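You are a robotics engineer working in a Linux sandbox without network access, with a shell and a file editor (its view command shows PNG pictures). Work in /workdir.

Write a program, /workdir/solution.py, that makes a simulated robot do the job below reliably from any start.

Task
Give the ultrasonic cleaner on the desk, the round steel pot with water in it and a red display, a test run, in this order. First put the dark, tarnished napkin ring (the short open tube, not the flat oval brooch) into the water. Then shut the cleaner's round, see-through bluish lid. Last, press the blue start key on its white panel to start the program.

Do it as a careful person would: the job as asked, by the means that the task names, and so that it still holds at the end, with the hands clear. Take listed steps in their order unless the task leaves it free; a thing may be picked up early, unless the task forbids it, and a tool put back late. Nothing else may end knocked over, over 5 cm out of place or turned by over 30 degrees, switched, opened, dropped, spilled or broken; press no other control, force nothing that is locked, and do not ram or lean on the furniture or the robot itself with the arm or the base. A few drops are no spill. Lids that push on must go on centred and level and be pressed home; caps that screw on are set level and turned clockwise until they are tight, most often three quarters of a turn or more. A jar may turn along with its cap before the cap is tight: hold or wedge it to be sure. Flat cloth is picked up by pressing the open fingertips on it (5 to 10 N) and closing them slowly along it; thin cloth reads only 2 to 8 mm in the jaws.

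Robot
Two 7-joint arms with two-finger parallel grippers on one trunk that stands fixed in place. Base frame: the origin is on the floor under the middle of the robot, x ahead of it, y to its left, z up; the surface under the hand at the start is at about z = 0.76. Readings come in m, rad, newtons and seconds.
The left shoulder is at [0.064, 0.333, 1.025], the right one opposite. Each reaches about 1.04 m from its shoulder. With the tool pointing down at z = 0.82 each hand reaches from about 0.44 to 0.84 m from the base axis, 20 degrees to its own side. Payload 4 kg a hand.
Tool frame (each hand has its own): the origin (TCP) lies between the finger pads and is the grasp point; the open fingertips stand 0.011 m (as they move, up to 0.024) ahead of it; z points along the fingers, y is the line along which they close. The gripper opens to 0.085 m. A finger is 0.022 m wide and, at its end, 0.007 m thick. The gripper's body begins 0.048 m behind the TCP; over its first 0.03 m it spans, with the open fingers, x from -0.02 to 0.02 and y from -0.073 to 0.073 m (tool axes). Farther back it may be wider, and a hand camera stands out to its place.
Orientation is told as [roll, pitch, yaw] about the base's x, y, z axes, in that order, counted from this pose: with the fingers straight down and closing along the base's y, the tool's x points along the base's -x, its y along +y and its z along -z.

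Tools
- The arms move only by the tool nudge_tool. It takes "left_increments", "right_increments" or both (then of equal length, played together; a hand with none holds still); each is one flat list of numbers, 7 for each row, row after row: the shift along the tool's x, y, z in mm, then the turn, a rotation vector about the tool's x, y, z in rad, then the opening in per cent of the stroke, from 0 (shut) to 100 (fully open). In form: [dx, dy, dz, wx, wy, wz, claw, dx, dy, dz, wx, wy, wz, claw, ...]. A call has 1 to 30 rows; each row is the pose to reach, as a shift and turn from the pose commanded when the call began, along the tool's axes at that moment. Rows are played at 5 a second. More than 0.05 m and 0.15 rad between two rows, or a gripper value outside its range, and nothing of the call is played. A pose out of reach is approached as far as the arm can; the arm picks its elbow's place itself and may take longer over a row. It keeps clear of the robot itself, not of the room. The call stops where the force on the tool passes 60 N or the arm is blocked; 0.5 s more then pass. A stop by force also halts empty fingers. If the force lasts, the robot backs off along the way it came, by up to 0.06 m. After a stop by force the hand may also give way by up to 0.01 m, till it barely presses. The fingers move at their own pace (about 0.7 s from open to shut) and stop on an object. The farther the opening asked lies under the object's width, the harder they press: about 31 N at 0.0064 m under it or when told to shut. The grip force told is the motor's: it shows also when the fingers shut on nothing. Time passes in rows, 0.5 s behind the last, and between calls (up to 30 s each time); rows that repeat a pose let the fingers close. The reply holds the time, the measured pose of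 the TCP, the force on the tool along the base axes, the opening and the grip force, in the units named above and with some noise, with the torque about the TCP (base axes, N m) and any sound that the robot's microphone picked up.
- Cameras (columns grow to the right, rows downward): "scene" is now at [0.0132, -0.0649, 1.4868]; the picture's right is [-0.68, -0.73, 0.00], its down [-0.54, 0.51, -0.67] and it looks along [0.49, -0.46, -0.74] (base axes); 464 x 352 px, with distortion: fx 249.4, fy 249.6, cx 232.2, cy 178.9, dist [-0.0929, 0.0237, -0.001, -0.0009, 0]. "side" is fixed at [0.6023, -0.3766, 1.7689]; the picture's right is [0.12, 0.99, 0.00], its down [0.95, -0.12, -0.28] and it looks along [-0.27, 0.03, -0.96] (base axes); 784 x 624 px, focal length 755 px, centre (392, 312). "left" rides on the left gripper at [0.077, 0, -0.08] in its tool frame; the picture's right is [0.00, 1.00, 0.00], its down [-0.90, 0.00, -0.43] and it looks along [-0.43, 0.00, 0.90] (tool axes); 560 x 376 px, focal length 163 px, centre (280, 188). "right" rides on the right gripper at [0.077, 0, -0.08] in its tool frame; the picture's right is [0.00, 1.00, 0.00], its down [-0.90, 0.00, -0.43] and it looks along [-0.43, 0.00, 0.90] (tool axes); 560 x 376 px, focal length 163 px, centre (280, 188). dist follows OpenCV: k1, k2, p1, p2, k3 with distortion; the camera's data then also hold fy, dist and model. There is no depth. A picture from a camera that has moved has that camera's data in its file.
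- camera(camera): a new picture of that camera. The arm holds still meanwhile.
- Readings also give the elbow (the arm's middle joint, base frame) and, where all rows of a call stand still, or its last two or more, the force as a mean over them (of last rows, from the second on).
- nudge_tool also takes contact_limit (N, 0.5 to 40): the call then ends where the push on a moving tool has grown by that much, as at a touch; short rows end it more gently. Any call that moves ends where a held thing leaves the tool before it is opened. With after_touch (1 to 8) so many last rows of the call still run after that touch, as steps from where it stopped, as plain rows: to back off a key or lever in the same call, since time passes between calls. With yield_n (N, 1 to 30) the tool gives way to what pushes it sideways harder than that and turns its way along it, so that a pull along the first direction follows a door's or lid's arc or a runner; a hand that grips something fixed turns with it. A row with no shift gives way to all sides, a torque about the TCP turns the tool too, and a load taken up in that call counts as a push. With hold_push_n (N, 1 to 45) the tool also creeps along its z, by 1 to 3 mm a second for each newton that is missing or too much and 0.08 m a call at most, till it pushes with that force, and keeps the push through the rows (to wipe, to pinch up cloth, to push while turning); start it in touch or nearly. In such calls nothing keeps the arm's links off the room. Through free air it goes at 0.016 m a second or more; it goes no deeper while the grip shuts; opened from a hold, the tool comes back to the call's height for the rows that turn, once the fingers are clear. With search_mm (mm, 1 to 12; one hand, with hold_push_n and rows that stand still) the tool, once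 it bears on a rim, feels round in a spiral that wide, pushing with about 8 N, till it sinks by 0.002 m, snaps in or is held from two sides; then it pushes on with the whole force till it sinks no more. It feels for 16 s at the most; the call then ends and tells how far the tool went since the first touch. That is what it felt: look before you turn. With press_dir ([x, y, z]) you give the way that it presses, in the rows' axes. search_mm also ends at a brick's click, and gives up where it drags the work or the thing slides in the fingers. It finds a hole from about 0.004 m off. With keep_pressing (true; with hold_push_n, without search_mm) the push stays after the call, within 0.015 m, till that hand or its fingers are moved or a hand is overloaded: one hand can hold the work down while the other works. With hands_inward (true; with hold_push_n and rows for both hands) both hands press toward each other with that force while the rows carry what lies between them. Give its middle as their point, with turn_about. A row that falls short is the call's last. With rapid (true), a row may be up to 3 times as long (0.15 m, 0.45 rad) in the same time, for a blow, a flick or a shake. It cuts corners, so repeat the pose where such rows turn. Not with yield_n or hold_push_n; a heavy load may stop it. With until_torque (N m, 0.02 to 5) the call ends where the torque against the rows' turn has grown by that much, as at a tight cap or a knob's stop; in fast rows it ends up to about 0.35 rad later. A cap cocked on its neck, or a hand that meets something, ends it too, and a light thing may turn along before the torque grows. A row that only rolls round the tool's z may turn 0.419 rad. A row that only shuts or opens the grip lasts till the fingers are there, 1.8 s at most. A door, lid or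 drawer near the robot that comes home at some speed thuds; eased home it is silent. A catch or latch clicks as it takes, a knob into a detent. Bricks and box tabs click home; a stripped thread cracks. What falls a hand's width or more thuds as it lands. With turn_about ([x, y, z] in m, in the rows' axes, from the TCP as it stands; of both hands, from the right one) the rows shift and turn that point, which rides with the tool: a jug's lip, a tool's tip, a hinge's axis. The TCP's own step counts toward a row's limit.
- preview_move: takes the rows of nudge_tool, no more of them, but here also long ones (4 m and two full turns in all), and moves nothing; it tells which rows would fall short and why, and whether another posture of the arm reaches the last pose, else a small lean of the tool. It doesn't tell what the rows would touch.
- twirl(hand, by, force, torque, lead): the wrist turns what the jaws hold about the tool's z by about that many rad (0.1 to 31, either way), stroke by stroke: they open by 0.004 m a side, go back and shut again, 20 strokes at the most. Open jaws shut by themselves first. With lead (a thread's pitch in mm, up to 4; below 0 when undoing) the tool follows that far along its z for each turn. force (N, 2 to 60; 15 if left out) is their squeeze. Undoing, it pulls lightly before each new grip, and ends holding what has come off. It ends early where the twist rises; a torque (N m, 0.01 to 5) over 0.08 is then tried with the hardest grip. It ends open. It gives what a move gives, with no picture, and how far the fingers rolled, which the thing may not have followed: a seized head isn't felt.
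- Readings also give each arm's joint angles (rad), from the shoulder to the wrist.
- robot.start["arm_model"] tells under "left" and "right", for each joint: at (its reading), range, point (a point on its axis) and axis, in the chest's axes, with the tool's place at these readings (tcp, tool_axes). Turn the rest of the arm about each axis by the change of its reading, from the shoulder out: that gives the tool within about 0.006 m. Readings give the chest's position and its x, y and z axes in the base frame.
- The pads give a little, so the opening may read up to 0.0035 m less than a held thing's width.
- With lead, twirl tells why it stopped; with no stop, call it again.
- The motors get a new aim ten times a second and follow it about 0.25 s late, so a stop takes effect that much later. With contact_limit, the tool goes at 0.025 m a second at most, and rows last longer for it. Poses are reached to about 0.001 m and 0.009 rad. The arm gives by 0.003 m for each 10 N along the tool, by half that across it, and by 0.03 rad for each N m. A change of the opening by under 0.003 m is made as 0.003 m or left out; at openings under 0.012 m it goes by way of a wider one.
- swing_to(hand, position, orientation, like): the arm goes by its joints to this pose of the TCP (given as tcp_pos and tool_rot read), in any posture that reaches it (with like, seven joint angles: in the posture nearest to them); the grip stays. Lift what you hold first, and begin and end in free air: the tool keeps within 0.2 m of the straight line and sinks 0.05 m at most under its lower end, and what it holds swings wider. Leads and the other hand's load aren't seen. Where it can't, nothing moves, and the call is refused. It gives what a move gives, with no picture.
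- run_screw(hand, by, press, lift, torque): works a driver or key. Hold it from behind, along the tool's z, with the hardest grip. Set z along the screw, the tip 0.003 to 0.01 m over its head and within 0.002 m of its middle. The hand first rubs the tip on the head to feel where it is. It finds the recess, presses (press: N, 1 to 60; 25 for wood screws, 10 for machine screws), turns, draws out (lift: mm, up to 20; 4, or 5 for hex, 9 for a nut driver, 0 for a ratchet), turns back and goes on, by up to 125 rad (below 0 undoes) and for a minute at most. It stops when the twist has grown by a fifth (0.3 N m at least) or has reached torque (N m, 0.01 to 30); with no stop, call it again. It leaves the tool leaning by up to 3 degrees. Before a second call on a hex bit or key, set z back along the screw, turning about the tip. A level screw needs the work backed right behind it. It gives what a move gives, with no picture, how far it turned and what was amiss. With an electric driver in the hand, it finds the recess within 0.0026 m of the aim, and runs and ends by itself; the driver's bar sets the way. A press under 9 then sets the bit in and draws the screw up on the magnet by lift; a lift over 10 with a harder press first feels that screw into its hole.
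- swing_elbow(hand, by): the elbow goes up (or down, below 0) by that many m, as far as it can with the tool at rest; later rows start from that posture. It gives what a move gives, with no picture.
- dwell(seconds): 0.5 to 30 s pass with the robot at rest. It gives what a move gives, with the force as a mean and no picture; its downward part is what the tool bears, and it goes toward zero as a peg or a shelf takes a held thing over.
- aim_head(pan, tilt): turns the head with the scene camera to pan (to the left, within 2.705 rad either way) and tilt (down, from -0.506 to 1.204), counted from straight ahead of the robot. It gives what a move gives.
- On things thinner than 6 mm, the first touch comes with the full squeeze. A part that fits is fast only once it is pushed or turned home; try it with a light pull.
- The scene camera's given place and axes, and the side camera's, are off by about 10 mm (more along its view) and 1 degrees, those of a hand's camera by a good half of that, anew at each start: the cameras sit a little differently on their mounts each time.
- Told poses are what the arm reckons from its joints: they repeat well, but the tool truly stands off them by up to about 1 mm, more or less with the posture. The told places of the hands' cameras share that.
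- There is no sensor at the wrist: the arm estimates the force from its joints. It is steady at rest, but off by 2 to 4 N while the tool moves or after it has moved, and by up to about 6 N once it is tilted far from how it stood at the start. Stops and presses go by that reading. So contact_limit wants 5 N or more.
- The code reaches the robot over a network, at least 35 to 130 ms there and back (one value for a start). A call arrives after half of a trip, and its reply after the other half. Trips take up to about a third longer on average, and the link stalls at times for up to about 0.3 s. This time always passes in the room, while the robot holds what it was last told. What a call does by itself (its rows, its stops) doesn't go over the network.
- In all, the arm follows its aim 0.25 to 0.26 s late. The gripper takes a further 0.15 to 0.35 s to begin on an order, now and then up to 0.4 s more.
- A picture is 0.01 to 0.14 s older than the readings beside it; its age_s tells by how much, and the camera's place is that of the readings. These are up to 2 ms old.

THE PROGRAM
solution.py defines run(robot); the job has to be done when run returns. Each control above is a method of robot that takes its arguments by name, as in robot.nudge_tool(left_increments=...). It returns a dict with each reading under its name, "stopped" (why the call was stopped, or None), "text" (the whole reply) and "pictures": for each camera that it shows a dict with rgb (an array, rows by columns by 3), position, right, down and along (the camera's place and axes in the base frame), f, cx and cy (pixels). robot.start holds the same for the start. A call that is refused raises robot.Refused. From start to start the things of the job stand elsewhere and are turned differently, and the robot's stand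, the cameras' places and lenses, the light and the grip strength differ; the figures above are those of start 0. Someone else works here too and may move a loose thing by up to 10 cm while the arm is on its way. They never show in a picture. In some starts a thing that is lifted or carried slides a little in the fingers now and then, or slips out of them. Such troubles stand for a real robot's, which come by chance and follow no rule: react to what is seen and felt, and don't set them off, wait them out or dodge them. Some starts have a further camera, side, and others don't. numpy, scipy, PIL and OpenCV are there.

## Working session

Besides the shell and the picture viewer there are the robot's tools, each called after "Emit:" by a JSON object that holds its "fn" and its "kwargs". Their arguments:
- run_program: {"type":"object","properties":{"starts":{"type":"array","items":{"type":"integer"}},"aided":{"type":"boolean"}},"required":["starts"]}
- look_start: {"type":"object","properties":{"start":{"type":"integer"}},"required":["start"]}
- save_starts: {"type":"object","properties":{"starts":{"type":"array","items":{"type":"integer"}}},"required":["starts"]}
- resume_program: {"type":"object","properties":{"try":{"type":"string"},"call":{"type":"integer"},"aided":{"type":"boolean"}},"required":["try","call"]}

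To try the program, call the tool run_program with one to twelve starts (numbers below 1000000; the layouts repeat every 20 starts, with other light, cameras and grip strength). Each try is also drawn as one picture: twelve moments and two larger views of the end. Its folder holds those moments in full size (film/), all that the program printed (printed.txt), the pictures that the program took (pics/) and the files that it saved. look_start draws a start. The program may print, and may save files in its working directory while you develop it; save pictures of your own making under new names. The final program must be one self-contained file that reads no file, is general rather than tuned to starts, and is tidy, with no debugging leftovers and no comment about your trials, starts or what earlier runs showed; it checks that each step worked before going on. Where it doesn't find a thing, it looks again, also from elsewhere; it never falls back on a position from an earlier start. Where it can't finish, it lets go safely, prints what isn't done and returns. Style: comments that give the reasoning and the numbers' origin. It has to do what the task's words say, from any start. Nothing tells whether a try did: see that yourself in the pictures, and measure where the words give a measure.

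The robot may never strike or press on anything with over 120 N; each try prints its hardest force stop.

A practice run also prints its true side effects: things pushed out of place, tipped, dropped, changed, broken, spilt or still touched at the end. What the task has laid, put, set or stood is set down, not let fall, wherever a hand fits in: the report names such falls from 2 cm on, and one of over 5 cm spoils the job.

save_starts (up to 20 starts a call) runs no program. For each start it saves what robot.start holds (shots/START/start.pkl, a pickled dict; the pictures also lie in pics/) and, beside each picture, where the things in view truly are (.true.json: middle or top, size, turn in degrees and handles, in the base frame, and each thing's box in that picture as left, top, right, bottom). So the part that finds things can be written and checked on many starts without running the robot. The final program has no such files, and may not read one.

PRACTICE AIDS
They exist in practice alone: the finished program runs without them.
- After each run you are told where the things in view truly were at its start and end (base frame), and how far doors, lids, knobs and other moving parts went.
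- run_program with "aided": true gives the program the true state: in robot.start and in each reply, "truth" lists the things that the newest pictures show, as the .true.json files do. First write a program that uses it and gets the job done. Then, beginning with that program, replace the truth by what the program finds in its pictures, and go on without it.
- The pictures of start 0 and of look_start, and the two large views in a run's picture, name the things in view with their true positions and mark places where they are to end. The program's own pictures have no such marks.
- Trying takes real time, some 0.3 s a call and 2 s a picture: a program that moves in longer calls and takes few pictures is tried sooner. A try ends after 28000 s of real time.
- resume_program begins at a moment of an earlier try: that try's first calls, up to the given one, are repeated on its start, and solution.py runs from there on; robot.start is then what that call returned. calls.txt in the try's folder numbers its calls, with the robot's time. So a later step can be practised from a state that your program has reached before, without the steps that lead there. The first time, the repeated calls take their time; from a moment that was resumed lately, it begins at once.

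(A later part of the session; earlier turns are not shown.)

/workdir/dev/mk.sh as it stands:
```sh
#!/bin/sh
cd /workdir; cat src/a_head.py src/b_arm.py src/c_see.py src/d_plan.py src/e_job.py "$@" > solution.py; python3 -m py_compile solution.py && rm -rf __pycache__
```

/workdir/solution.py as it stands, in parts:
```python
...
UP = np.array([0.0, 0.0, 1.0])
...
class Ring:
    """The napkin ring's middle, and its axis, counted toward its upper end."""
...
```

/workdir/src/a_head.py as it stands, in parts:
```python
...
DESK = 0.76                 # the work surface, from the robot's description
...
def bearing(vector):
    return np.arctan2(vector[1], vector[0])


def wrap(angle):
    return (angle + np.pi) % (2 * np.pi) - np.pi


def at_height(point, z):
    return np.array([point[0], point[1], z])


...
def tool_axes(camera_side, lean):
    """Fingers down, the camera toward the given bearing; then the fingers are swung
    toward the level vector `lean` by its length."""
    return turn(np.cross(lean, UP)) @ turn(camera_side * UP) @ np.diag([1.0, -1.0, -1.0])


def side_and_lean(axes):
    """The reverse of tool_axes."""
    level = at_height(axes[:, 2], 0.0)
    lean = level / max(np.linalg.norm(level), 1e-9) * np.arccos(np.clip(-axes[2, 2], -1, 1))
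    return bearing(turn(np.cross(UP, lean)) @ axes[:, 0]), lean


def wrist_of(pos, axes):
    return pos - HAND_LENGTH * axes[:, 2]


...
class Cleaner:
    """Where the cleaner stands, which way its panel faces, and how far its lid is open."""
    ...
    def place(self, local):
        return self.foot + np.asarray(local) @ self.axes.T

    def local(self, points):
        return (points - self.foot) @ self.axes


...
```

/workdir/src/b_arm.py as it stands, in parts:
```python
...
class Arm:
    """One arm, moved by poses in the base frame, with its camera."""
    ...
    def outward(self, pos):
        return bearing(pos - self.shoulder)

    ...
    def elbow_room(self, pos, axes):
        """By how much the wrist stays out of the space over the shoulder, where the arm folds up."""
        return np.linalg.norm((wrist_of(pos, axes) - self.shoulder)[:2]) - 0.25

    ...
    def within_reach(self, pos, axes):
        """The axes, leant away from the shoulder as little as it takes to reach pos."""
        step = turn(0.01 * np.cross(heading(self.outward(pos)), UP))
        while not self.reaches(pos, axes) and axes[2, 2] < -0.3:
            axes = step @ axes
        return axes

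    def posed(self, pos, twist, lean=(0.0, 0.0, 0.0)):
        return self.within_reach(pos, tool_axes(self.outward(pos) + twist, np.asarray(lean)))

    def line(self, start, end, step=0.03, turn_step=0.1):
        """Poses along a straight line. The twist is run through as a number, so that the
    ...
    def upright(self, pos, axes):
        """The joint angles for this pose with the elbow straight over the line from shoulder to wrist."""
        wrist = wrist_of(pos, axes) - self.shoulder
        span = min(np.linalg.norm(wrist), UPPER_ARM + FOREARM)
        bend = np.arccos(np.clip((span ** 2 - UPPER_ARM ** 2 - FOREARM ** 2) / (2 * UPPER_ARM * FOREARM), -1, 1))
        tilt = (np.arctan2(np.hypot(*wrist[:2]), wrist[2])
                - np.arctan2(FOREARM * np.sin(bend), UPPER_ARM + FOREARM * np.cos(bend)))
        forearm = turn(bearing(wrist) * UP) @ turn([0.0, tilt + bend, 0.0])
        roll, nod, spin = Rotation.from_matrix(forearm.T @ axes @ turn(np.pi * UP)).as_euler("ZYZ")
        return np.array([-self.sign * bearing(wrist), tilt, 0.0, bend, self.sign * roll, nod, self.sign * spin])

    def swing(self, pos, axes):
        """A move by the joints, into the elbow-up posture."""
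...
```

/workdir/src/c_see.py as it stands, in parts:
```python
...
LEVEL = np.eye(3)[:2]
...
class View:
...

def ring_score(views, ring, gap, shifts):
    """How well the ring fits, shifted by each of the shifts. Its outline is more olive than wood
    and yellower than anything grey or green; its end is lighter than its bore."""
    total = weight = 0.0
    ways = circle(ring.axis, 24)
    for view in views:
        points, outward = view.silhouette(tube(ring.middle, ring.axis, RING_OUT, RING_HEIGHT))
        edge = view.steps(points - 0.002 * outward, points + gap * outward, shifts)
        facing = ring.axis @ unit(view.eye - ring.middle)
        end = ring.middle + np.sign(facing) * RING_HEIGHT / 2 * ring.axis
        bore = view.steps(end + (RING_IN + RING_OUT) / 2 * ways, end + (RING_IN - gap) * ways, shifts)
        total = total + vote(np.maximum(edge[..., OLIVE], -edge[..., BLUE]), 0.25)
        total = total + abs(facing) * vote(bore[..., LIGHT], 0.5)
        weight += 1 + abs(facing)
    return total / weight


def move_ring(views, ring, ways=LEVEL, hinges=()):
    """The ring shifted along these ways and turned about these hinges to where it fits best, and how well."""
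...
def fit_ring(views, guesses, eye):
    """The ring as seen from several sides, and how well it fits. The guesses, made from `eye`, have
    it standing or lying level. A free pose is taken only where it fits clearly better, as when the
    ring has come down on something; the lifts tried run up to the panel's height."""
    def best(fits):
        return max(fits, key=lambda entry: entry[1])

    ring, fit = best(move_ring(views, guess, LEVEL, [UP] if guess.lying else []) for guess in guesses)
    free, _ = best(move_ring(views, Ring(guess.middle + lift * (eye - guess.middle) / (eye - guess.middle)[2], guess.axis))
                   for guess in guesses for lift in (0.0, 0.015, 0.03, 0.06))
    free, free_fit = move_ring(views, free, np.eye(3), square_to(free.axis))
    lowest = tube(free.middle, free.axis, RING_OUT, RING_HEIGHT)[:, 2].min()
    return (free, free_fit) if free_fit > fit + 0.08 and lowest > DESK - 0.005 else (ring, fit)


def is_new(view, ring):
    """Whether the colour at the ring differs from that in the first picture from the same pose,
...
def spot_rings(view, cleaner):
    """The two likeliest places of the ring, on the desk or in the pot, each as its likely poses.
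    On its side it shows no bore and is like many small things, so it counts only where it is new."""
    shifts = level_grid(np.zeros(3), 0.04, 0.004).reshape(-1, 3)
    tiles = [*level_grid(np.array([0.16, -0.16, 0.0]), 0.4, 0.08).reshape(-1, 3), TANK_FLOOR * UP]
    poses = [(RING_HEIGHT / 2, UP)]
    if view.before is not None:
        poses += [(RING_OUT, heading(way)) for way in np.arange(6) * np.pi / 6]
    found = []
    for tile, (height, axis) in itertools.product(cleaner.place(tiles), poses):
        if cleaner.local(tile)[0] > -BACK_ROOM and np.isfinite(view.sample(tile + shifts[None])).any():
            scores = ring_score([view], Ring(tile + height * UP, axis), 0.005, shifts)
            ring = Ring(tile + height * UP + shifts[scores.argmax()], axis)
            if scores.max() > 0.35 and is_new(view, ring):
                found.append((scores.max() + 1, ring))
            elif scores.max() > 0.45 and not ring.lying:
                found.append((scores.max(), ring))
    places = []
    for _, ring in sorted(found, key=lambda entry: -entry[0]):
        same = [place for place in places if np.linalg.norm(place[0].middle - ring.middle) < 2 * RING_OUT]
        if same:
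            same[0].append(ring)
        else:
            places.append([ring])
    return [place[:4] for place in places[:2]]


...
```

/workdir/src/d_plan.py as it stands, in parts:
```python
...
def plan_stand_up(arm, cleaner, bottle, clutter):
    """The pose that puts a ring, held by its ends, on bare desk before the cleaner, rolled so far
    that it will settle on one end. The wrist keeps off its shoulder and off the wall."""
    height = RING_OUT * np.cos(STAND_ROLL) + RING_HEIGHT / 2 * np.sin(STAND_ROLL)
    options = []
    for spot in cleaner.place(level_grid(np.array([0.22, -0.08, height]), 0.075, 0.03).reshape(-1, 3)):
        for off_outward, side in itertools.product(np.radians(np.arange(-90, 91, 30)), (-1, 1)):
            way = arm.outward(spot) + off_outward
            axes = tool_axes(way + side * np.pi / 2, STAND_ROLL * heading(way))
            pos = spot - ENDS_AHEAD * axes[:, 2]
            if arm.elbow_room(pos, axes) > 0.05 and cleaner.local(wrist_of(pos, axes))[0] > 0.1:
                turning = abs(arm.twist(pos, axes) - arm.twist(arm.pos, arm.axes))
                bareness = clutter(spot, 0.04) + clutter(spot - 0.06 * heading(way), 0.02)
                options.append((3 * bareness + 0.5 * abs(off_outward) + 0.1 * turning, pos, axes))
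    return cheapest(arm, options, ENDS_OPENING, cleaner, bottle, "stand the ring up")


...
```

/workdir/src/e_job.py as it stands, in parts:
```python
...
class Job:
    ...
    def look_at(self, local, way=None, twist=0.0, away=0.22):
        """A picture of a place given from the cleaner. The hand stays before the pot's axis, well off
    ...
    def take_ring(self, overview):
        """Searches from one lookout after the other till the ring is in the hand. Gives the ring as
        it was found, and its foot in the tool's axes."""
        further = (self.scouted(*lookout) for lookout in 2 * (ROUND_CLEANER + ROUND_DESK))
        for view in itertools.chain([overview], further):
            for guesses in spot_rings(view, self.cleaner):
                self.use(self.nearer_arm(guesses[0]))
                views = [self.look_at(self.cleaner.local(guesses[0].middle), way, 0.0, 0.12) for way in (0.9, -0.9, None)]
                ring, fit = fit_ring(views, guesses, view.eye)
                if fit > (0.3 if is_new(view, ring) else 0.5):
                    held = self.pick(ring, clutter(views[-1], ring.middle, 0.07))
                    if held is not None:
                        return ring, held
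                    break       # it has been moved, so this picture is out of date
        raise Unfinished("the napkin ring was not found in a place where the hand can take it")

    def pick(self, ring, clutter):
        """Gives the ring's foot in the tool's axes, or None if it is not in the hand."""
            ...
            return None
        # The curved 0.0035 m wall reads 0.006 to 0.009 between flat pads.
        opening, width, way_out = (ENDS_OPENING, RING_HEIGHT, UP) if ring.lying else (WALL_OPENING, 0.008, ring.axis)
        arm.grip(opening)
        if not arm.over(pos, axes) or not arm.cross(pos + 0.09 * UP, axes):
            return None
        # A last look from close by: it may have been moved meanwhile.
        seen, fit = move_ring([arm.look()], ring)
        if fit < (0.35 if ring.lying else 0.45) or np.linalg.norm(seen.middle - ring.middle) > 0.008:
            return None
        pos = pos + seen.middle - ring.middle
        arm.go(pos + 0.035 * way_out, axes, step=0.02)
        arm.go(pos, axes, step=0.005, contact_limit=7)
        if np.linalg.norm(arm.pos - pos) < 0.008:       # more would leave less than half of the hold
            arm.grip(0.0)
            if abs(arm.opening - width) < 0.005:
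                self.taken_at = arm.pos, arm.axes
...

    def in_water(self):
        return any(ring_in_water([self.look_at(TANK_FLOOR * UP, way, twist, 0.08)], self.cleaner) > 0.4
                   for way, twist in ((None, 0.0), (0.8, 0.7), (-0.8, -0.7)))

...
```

View /workdir/dev/m.png

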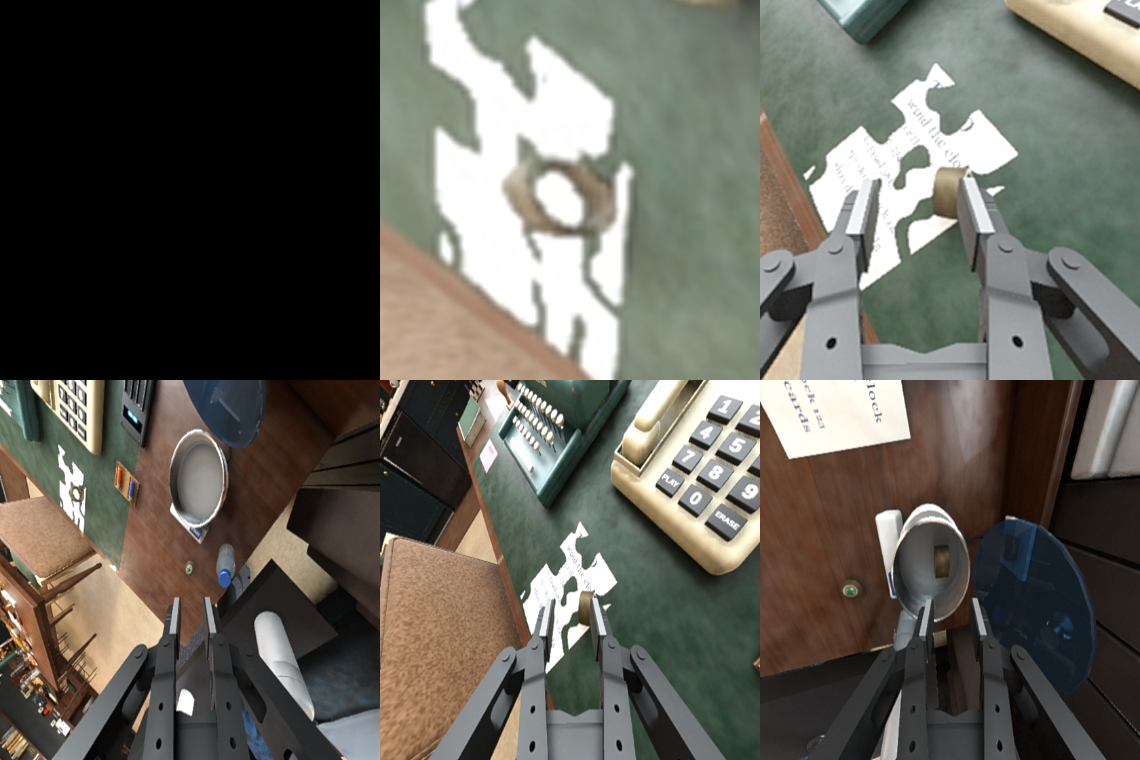

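```bash
cd /workdir; cat > dev/t20.py <<'E'
exec(open('dev/off.py').read())
class R: start={h+k:v for h in ('left','right') for k,v in (('_tcp_pos',[0.4,0,1.1]),('_tool_rot',[0,0,0]),('_gripper_width',0.08))}
L=sorted({(0.46,-0.474,90),(0.696,-0.116,135),(0.731,-0.01,135),(0.696,-0.045,135),(0.767,-0.045,135),(0.731,-0.081,135)})
for x,y,f in L:
    c=Cleaner(x,y,np.radians(f)); b=c.place([0.08,0.145,0])
    for h in ('left','right'):
        arm=Arm(R,h); arm.pos=c.place([0.2,-0.2,0.07]); arm.axes=arm.posed(arm.pos,0.5)
        try: pos,axes=plan_stand_up(arm,c,b,lambda p,hh:0.0)
        except Unfinished as e: print(x,y,h,e); continue
        top=at_height(pos,DESK+0.19); up=arm.within_reach(top,tool_axes(side_and_lean(axes)[0],np.zeros(3)))
        Q=[arm.upright(*p) for p in [(top,up)]+arm.line((top,up),(top,axes),0.04,0.32)+[(pos,axes)]]
        print(x,y,h,'loc',c.local(pos)[:2],'off %.0f'%np.degrees(wrap(bearing(axes[:,2])-arm.outward(pos))),'roll',np.array(Q)[:,4].round(1),'nod',np.array(Q)[:,5].round(1),'spin',np.array(Q)[:,6].round(1),'bend %.1f'%Q[-1][3])
E
python3 dev/t20.py
python3 - <<'E'
p='/workdir/src/d_plan.py'; s=open(p).read()
s=s.replace("""            if arm.elbow_room(pos, axes) > 0.05 and cleaner.local(wrist_of(pos, axes))[0] > 0.1:
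""","""            roll, nod = arm.upright(pos, axes)[4:6]
            if (arm.elbow_room(pos, axes) > 0.05 and cleaner.local(wrist_of(pos, axes))[0] > 0.1
                    and nod > 0.5 and abs(roll) < 1.8):
""")
s=s.replace("The wrist keeps off its shoulder and off the wall.","The wrist keeps off its shoulder and the wall, and stays\n    well bent, since near straight the forearm would have to spin round.")
open(p,'w').write(s)
E
echo; python3 dev/t20.py
```

```text
0.46 -0.474 left loc [ 0.163 -0.14 ] off 0 roll [ 0.   0.  -0.  -3.1] nod [1.1 0.6 0.1 0.1] spin [-1.6 -1.6 -1.6  1.6] bend 1.3
0.46 -0.474 right loc [ 0.26  -0.132] off 0 roll [-0.   0.  -0.  -3.1 -3.1] nod [1.2 0.7 0.2 0.4 0.9] spin [ 1.6  1.6  1.6 -1.6 -1.6] bend 2.3
0.696 -0.116 left loc [ 0.166 -0.145] off 0 roll [0.  0.  0.  3.1 3.1] nod [1.6 0.9 0.4 0.2 0.6] spin [-1.6 -1.6 -1.6  1.6  1.6] bend 2.0
0.696 -0.116 right loc [ 0.15  -0.132] off 0 roll [-0.  -0.  -0.   3.1 -3.1] nod [1.4 0.8 0.4 0.1 0.4] spin [ 1.6  1.6  1.6 -1.6 -1.6] bend 1.7
0.696 -0.045 left loc [ 0.165 -0.143] off 0 roll [0.  0.  0.  3.1 3.1] nod [1.5 0.9 0.3 0.3 0.7] spin [-1.6 -1.6 -1.6  1.6  1.6] bend 2.0
0.696 -0.045 right loc [ 0.148 -0.131] off 0 roll [-0.   0.   0.  -3.1] nod [1.2 0.6 0.  0.3] spin [ 1.6  1.6  1.6 -1.6] bend 1.5
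0.731 -0.081 left loc [ 0.166 -0.144] off 0 roll [ 0.  -0.   0.  -3.1  3.1] nod [1.6 1.  0.4 0.2 0.6] spin [-1.6 -1.6 -1.6  1.6  1.6] bend 1.9
0.731 -0.081 right loc [ 0.149 -0.132] off 0 roll [ 0.  -0.   0.   3.1] nod [1.2 0.6 0.  0.3] spin [ 1.6  1.6  1.6 -1.6] bend 1.5
0.731 -0.01 left loc [ 0.165 -0.142] off 0 roll [0.  0.  0.  3.1 3.1] nod [1.6 1.  0.4 0.2 0.6] spin [-1.6 -1.6 -1.6  1.6  1.6] bend 1.9
0.731 -0.01 right loc [ 0.148 -0.131] off 0 roll [ 0.  -0.   0.   3.1] nod [1.1 0.6 0.1 0.1] spin [ 1.6  1.6  1.6 -1.6] bend 1.3
0.767 -0.045 left loc [ 0.165 -0.142] off 0 roll [-0.   0.   0.   3.1  3.1] nod [1.5 0.9 0.4 0.1 0.5] spin [-1.6 -1.6 -1.6  1.6  1.6] bend 1.8
0.767 -0.045 right loc [ 0.149 -0.132] off 0 roll [-0.  -0.  -0.  -3.1] nod [1.  0.6 0.2 0.1] spin [ 1.6  1.6  1.6 -1.6] bend 1.2

0.46 -0.474 left loc [ 0.229 -0.033] off -31 roll [-0.  -0.2 -0.6 -1.3 -1.8] nod [1.5 1.  0.7 0.6 0.6] spin [-1.  -0.9 -0.5  0.3  0.8] bend 1.6
0.46 -0.474 right loc [ 0.312 -0.138] off -62 roll [-0.   0.3  0.7  1.1  1.2] nod [1.3 1.1 1.  1.1 1. ] spin [ 0.5  0.2 -0.2 -0.6 -0.9] bend 1.7
0.696 -0.116 left loc [ 0.164 -0.169] off -62 roll [ 0.  -0.3 -0.6 -1.  -1.1] nod [1.6 1.3 1.2 1.2 1. ] spin [-0.5 -0.3  0.   0.4  0.6] bend 1.3
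0.696 -0.116 right loc [ 0.161 -0.107] off -31 roll [-0.   0.2  0.6  1.3  1.8] nod [1.5 1.  0.7 0.6 0.6] spin [ 1.   0.9  0.5 -0.3 -0.8] bend 1.6
0.696 -0.045 left loc [ 0.166 -0.167] off -62 roll [-0.  -0.3 -0.7 -1.  -1.2] nod [1.5 1.3 1.1 1.2 1. ] spin [-0.5 -0.3  0.   0.4  0.7] bend 1.3
0.696 -0.045 right loc [ 0.247 -0.075] off -31 roll [-0.   0.2  0.6  1.3  1.8] nod [1.5 1.  0.7 0.6 0.6] spin [ 1.   0.9  0.5 -0.3 -0.8] bend 1.5
0.731 -0.081 left loc [ 0.165 -0.167] off -62 roll [ 0.  -0.3 -0.6 -1.  -1.1] nod [1.5 1.3 1.2 1.2 1.1] spin [-0.5 -0.3 -0.   0.3  0.6] bend 1.2
0.731 -0.081 right loc [ 0.307 -0.075] off -31 roll [0.  0.2 0.6 1.3 1.8] nod [1.5 1.  0.7 0.6 0.6] spin [ 1.   0.9  0.5 -0.3 -0.8] bend 1.5
0.731 -0.01 left loc [ 0.166 -0.165] off -62 roll [-0.  -0.3 -0.6 -1.  -1.1] nod [1.6 1.3 1.2 1.2 1. ] spin [-0.5 -0.3 -0.   0.3  0.6] bend 1.2
0.731 -0.01 right loc [ 0.189 -0.016] off -31 roll [0.  0.2 0.6 1.3 1.8] nod [1.5 1.  0.7 0.6 0.6] spin [ 1.   0.9  0.5 -0.3 -0.8] bend 1.6
0.767 -0.045 left loc [ 0.166 -0.166] off -62 roll [ 0.  -0.3 -0.6 -1.  -1.1] nod [1.5 1.3 1.2 1.2 1.1] spin [-0.5 -0.3 -0.   0.2  0.5] bend 1.0
0.767 -0.045 right loc [ 0.219 -0.016] off -31 roll [-0.   0.2  0.6  1.3  1.8] nod [1.5 1.  0.7 0.6 0.6] spin [ 1.   0.9  0.5 -0.3 -0.8] bend 1.6
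```

```bash
cd /workdir && python3 - <<'E'
p='src/b_arm.py'; s=open(p).read()
s=s.replace('''as_euler("ZYZ")
''','''as_euler("ZYZ")
        if abs(roll) > 2.2:     # bend the wrist the other way rather than spin the forearm round
            roll, nod, spin = wrap(roll + np.pi), -nod, wrap(spin + np.pi)
''')
open(p,'w').write(s)

p='src/e_job.py'; s=open(p).read()
old=s[s.index("                views = [self.look_at(self.cleaner.local(guesses[0].middle)"):s.index("                    held = self.pick(")]
s=s.replace(old,'''                place, disturbed = self.cleaner.local(guesses[0].middle), is_new(view, guesses[0])
                views = [self.look_at(place, way, 0.0, 0.12) for way in (0.9, -0.9, None)]
                ring, fit = fit_ring(views, guesses, view.eye) if disturbed else move_ring(views, guesses[0])
                if fit > (FAIR_FIT if disturbed else GOOD_FIT):
''')
s=s.replace("if fit < (0.35 if ring.lying else 0.45) or","if fit < (FAIR_FIT if ring.lying else GOOD_FIT) or")
s=s.replace("self.cleaner) > 0.4\n","self.cleaner) > 0.3\n")
s=s.replace('''    def in_water(self):
''','''    def in_water(self):
        """An empty pot scores under 0.15, one with the ring over 0.6 from the best side."""
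''')
open(p,'w').write(s)

p='src/c_see.py'; s=open(p).read()
s=s.replace('''            if scores.max() > 0.35 and is_new(view, ring):
                found.append((scores.max() + 1, ring))
            elif scores.max() > 0.45 and not ring.lying:''','''            if scores.max() > FAIR_FIT and is_new(view, ring):
                found.append((scores.max() + 1, ring))      # ahead of all that was there before
            elif scores.max() > GOOD_FIT and not ring.lying:''')
s=s.replace('''def ring_score(''','''# A standing ring scores 0.55 or more, a lying one 0.4, and bare desk about 0.2.
GOOD_FIT, FAIR_FIT = 0.45, 0.33


def ring_score(''')
old=s[s.index("    ring, fit = best(move_ring(views, guess, LEVEL"):s.index("    free, free_fit = move_ring(")]
s=s.replace(old,'''    def lifted(guess, lift):
        sight = eye - guess.middle
        return Ring(guess.middle + lift / sight[2] * sight, guess.axis)

    ring, fit = best(move_ring(views, guess, LEVEL, [UP] if guess.lying else []) for guess in guesses)
    free, _ = best(move_ring(views, lifted(guess, lift)) for guess in guesses for lift in (0.0, 0.015, 0.03, 0.06))
''')
open(p,'w').write(s)
E
dev/mk.sh; wc -l solution.py; awk 'length>120{print FILENAME": "FNR": "length}' solution.py
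python3 - <<'E'
import ast,re
src=open('/workdir/solution.py').read(); t=ast.parse(src)
names=set()
for n in t.body:
    if isinstance(n,(ast.FunctionDef,ast.ClassDef)):
        names.add(n.name)
        if isinstance(n,ast.ClassDef): names|={m.name for m in n.body if isinstance(m,ast.FunctionDef)}
    elif isinstance(n,ast.Assign): names|={x.id for tg in n.targets for x in ast.walk(tg) if isinstance(x,ast.Name)}
print('used once:',[n for n in names if len(re.findall(r'\b'+n+r'\b',src))<2])
E
sed -n '/^# A standing ring scores/,/^def ring_in_water/p' solution.py; sed -n '/^def plan_stand_up/,/^def plan_set_down/p' solution.py
```

```text
1126 solution.py
solution.py: 857: 121
used once: []
# A standing ring scores 0.55 or more, a lying one 0.4, and bare desk about 0.2.
GOOD_FIT, FAIR_FIT = 0.45, 0.33


def ring_score(views, ring, gap, shifts):
    """How well the ring fits, shifted by each of the shifts. Its outline is more olive than wood
    and yellower than anything grey or green; its end is lighter than its bore."""
    total = weight = 0.0
    ways = circle(ring.axis, 24)
    for view in views:
        points, outward = view.silhouette(tube(ring.middle, ring.axis, RING_OUT, RING_HEIGHT))
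        edge = view.steps(points - 0.002 * outward, points + gap * outward, shifts)
        facing = ring.axis @ unit(view.eye - ring.middle)
        end = ring.middle + np.sign(facing) * RING_HEIGHT / 2 * ring.axis
        bore = view.steps(end + (RING_IN + RING_OUT) / 2 * ways, end + (RING_IN - gap) * ways, shifts)
        total = total + vote(np.maximum(edge[..., OLIVE], -edge[..., BLUE]), 0.25)
        total = total + abs(facing) * vote(bore[..., LIGHT], 0.5)
        weight += 1 + abs(facing)
    return total / weight


def move_ring(views, ring, ways=LEVEL, hinges=()):
    """The ring shifted along these ways and turned about these hinges to where it fits best, and how well."""
    def shifted(hinge):
        axis = turn(step / RING_HEIGHT * 2 * hinge) @ ring.axis
        shift, fit = climb(lambda shifts: ring_score(views, Ring(ring.middle, axis), gap, shifts @ ways),
                           np.zeros(len(ways)), step)
        return Ring(ring.middle + shift @ ways, axis), fit

    turns = [np.zeros(3)] + [sense * hinge for hinge in hinges for sense in (-1, 1)]
    for gap in (0.005, 0.002):
        for step in (gap / 2, gap / 6):
            for _ in range(8):
                tries = [shifted(hinge) for hinge in turns]
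                ring, fit = max(tries, key=lambda entry: entry[1])
                if ring is tries[0][0]:
                    break
    return ring, fit


def fit_ring(views, guesses, eye):
    """The ring as seen from several sides, and how well it fits. The guesses, made from `eye`, have
    it standing or lying level. A free pose is taken only where it fits clearly better, as when the
    ring has come down on something; the lifts tried run up to the panel's height."""
    def best(fits):
        return max(fits, key=lambda entry: entry[1])

    def lifted(guess, lift):
        sight = eye - guess.middle
        return Ring(guess.middle + lift / sight[2] * sight, guess.axis)

    ring, fit = best(move_ring(views, guess, LEVEL, [UP] if guess.lying else []) for guess in guesses)
    free, _ = best(move_ring(views, lifted(guess, lift)) for guess in guesses for lift in (0.0, 0.015, 0.03, 0.06))
    free, free_fit = move_ring(views, free, np.eye(3), square_to(free.axis))
    lowest = tube(free.middle, free.axis, RING_OUT, RING_HEIGHT)[:, 2].min()
    return (free, free_fit) if free_fit > fit + 0.08 and lowest > DESK - 0.005 else (ring, fit)


def is_new(view, ring):
    """Whether the colour at the ring differs from that in the first picture from the same pose,
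    however the two are shifted within 6 mm. Grain and shadows make up to 0.14, the ring 0.2 to 0.4."""
    if view.before is None:
        return False
    wall = tube(ring.middle, ring.axis, RING_IN, RING_HEIGHT / 2)[None]
    shifts = level_grid(np.zeros(3), 0.006, 0.002).reshape(-1, 1, 3)
    change = np.nan_to_num(view.sample(wall) - view.before.sample(wall + shifts))
    return np.median(np.linalg.norm(change[..., [BLUE, OLIVE]], axis=-1), axis=1).min() > 0.16


def spot_rings(view, cleaner):
    """The two likeliest places of the ring, on the desk or in the pot, each as its likely poses.
    On its side it shows no bore and is like many small things, so it counts only where it is new."""
    shifts = level_grid(np.zeros(3), 0.04, 0.004).reshape(-1, 3)
    tiles = [*level_grid(np.array([0.16, -0.16, 0.0]), 0.4, 0.08).reshape(-1, 3), TANK_FLOOR * UP]
    poses = [(RING_HEIGHT / 2, UP)]
    if view.before is not None:
        poses += [(RING_OUT, heading(way)) for way in np.arange(6) * np.pi / 6]
    found = []
    for tile, (height, axis) in itertools.product(cleaner.place(tiles), poses):
        if cleaner.local(tile)[0] > -BACK_ROOM and np.isfinite(view.sample(tile + shifts[None])).any():
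            scores = ring_score([view], Ring(tile + height * UP, axis), 0.005, shifts)
            ring = Ring(tile + height * UP + shifts[scores.argmax()], axis)
            if scores.max() > FAIR_FIT and is_new(view, ring):
                found.append((scores.max() + 1, ring))      # ahead of all that was there before
            elif scores.max() > GOOD_FIT and not ring.lying:
                found.append((scores.max(), ring))
    places = []
    for _, ring in sorted(found, key=lambda entry: -entry[0]):
        same = [place for place in places if np.linalg.norm(place[0].middle - ring.middle) < 2 * RING_OUT]
        if same:
            same[0].append(ring)
        else:
            places.append([ring])
    return [place[:4] for place in places[:2]]


def ring_in_water(views, cleaner):
def plan_stand_up(arm, cleaner, bottle, clutter):
    """The pose that puts a ring, held by its ends, on bare desk before the cleaner, rolled so far
    that it will settle on one end. The wrist keeps off its shoulder and the wall, and stays
    well bent, since near straight the forearm would have to spin round."""
    height = RING_OUT * np.cos(STAND_ROLL) + RING_HEIGHT / 2 * np.sin(STAND_ROLL)
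    options = []
    for spot in cleaner.place(level_grid(np.array([0.22, -0.08, height]), 0.075, 0.03).reshape(-1, 3)):
        for off_outward, side in itertools.product(np.radians(np.arange(-90, 91, 30)), (-1, 1)):
            way = arm.outward(spot) + off_outward
            axes = tool_axes(way + side * np.pi / 2, STAND_ROLL * heading(way))
            pos = spot - ENDS_AHEAD * axes[:, 2]
            roll, nod = arm.upright(pos, axes)[4:6]
            if (arm.elbow_room(pos, axes) > 0.05 and cleaner.local(wrist_of(pos, axes))[0] > 0.1
                    and nod > 0.5 and abs(roll) < 1.8):
                turning = abs(arm.twist(pos, axes) - arm.twist(arm.pos, arm.axes))
                bareness = clutter(spot, 0.04) + clutter(spot - 0.06 * heading(way), 0.02)
                options.append((3 * bareness + 0.5 * abs(off_outward) + 0.1 * turning, pos, axes))
    return cheapest(arm, options, ENDS_OPENING, cleaner, bottle, "stand the ring up")


def plan_set_down(arm, held, cleaner, bottle):
```

```bash
cd /workdir && ls && ls dev src runs && cat dev/mk.sh && wc -l solution.py && awk 'length>120 {print FILENAME": "FNR": "$0}' src/*.py
```

```text
dev
pics
runs
shots
solution.py
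src
start0
dev:
c_see_old.py
c_stub.py
cal0.py
e1.py
e2.py
e3.py
e4.py
e5.py
e6.py
kin.py
layouts.pkl
lib.py
lm.py
m.png
m0.npy
m1.png
m2.png
m3.png
mk.sh
mont.py
mounts.pkl
mounts_true.pkl
off.py
ov0.py
ov1.py
rg.py
sm.py
spy.py
src_ctx2
summ.py
t1.py
t10.py
t11.py
t12.py
t13.py
t14.py
t15.py
t16.py
t17.py
t18.py
t19.py
t2.py
t20.py
t3.py
t4.py
t5.py
t6.py
t7.py
t8.py
t9.py
x1.py
x2.py
x3.py
x4.py

runs:
002_start0
003_start0
004_start0
005_start15
006_start1
006_start12
006_start15
007_start10
007_start11
007_start14
007_start18
007_start6
007_start7
007_start8
007_start9
008_start10
009_start12
009_start6
009_start7
009_start8
009_start9
010_start12
010_start14
010_start9
011_start10
011_start14
011_start19
012_start19
012_start7
013_start7
014_start7
015_start20
015_start22
015_start23
015_start24
015_start25
015_start33
015_start36
015_start37
016_start16
016_start9
017_start20
017_start36

src:
a_head.py
b_arm.py
c_see.py
d_plan.py
e_job.py
#!/bin/sh
cd /workdir; cat src/a_head.py src/b_arm.py src/c_see.py src/d_plan.py src/e_job.py "$@" > solution.py; python3 -m py_compile solution.py && rm -rf __pycache__
1126 solution.py
src/e_job.py: 12: ROUND_DESK = [((front, side, 0.0), None, 0.0) for front, side in ((0.0, -0.3), (0.35, -0.35), (0.35, 0.1), (0.2, -0.12))]
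```

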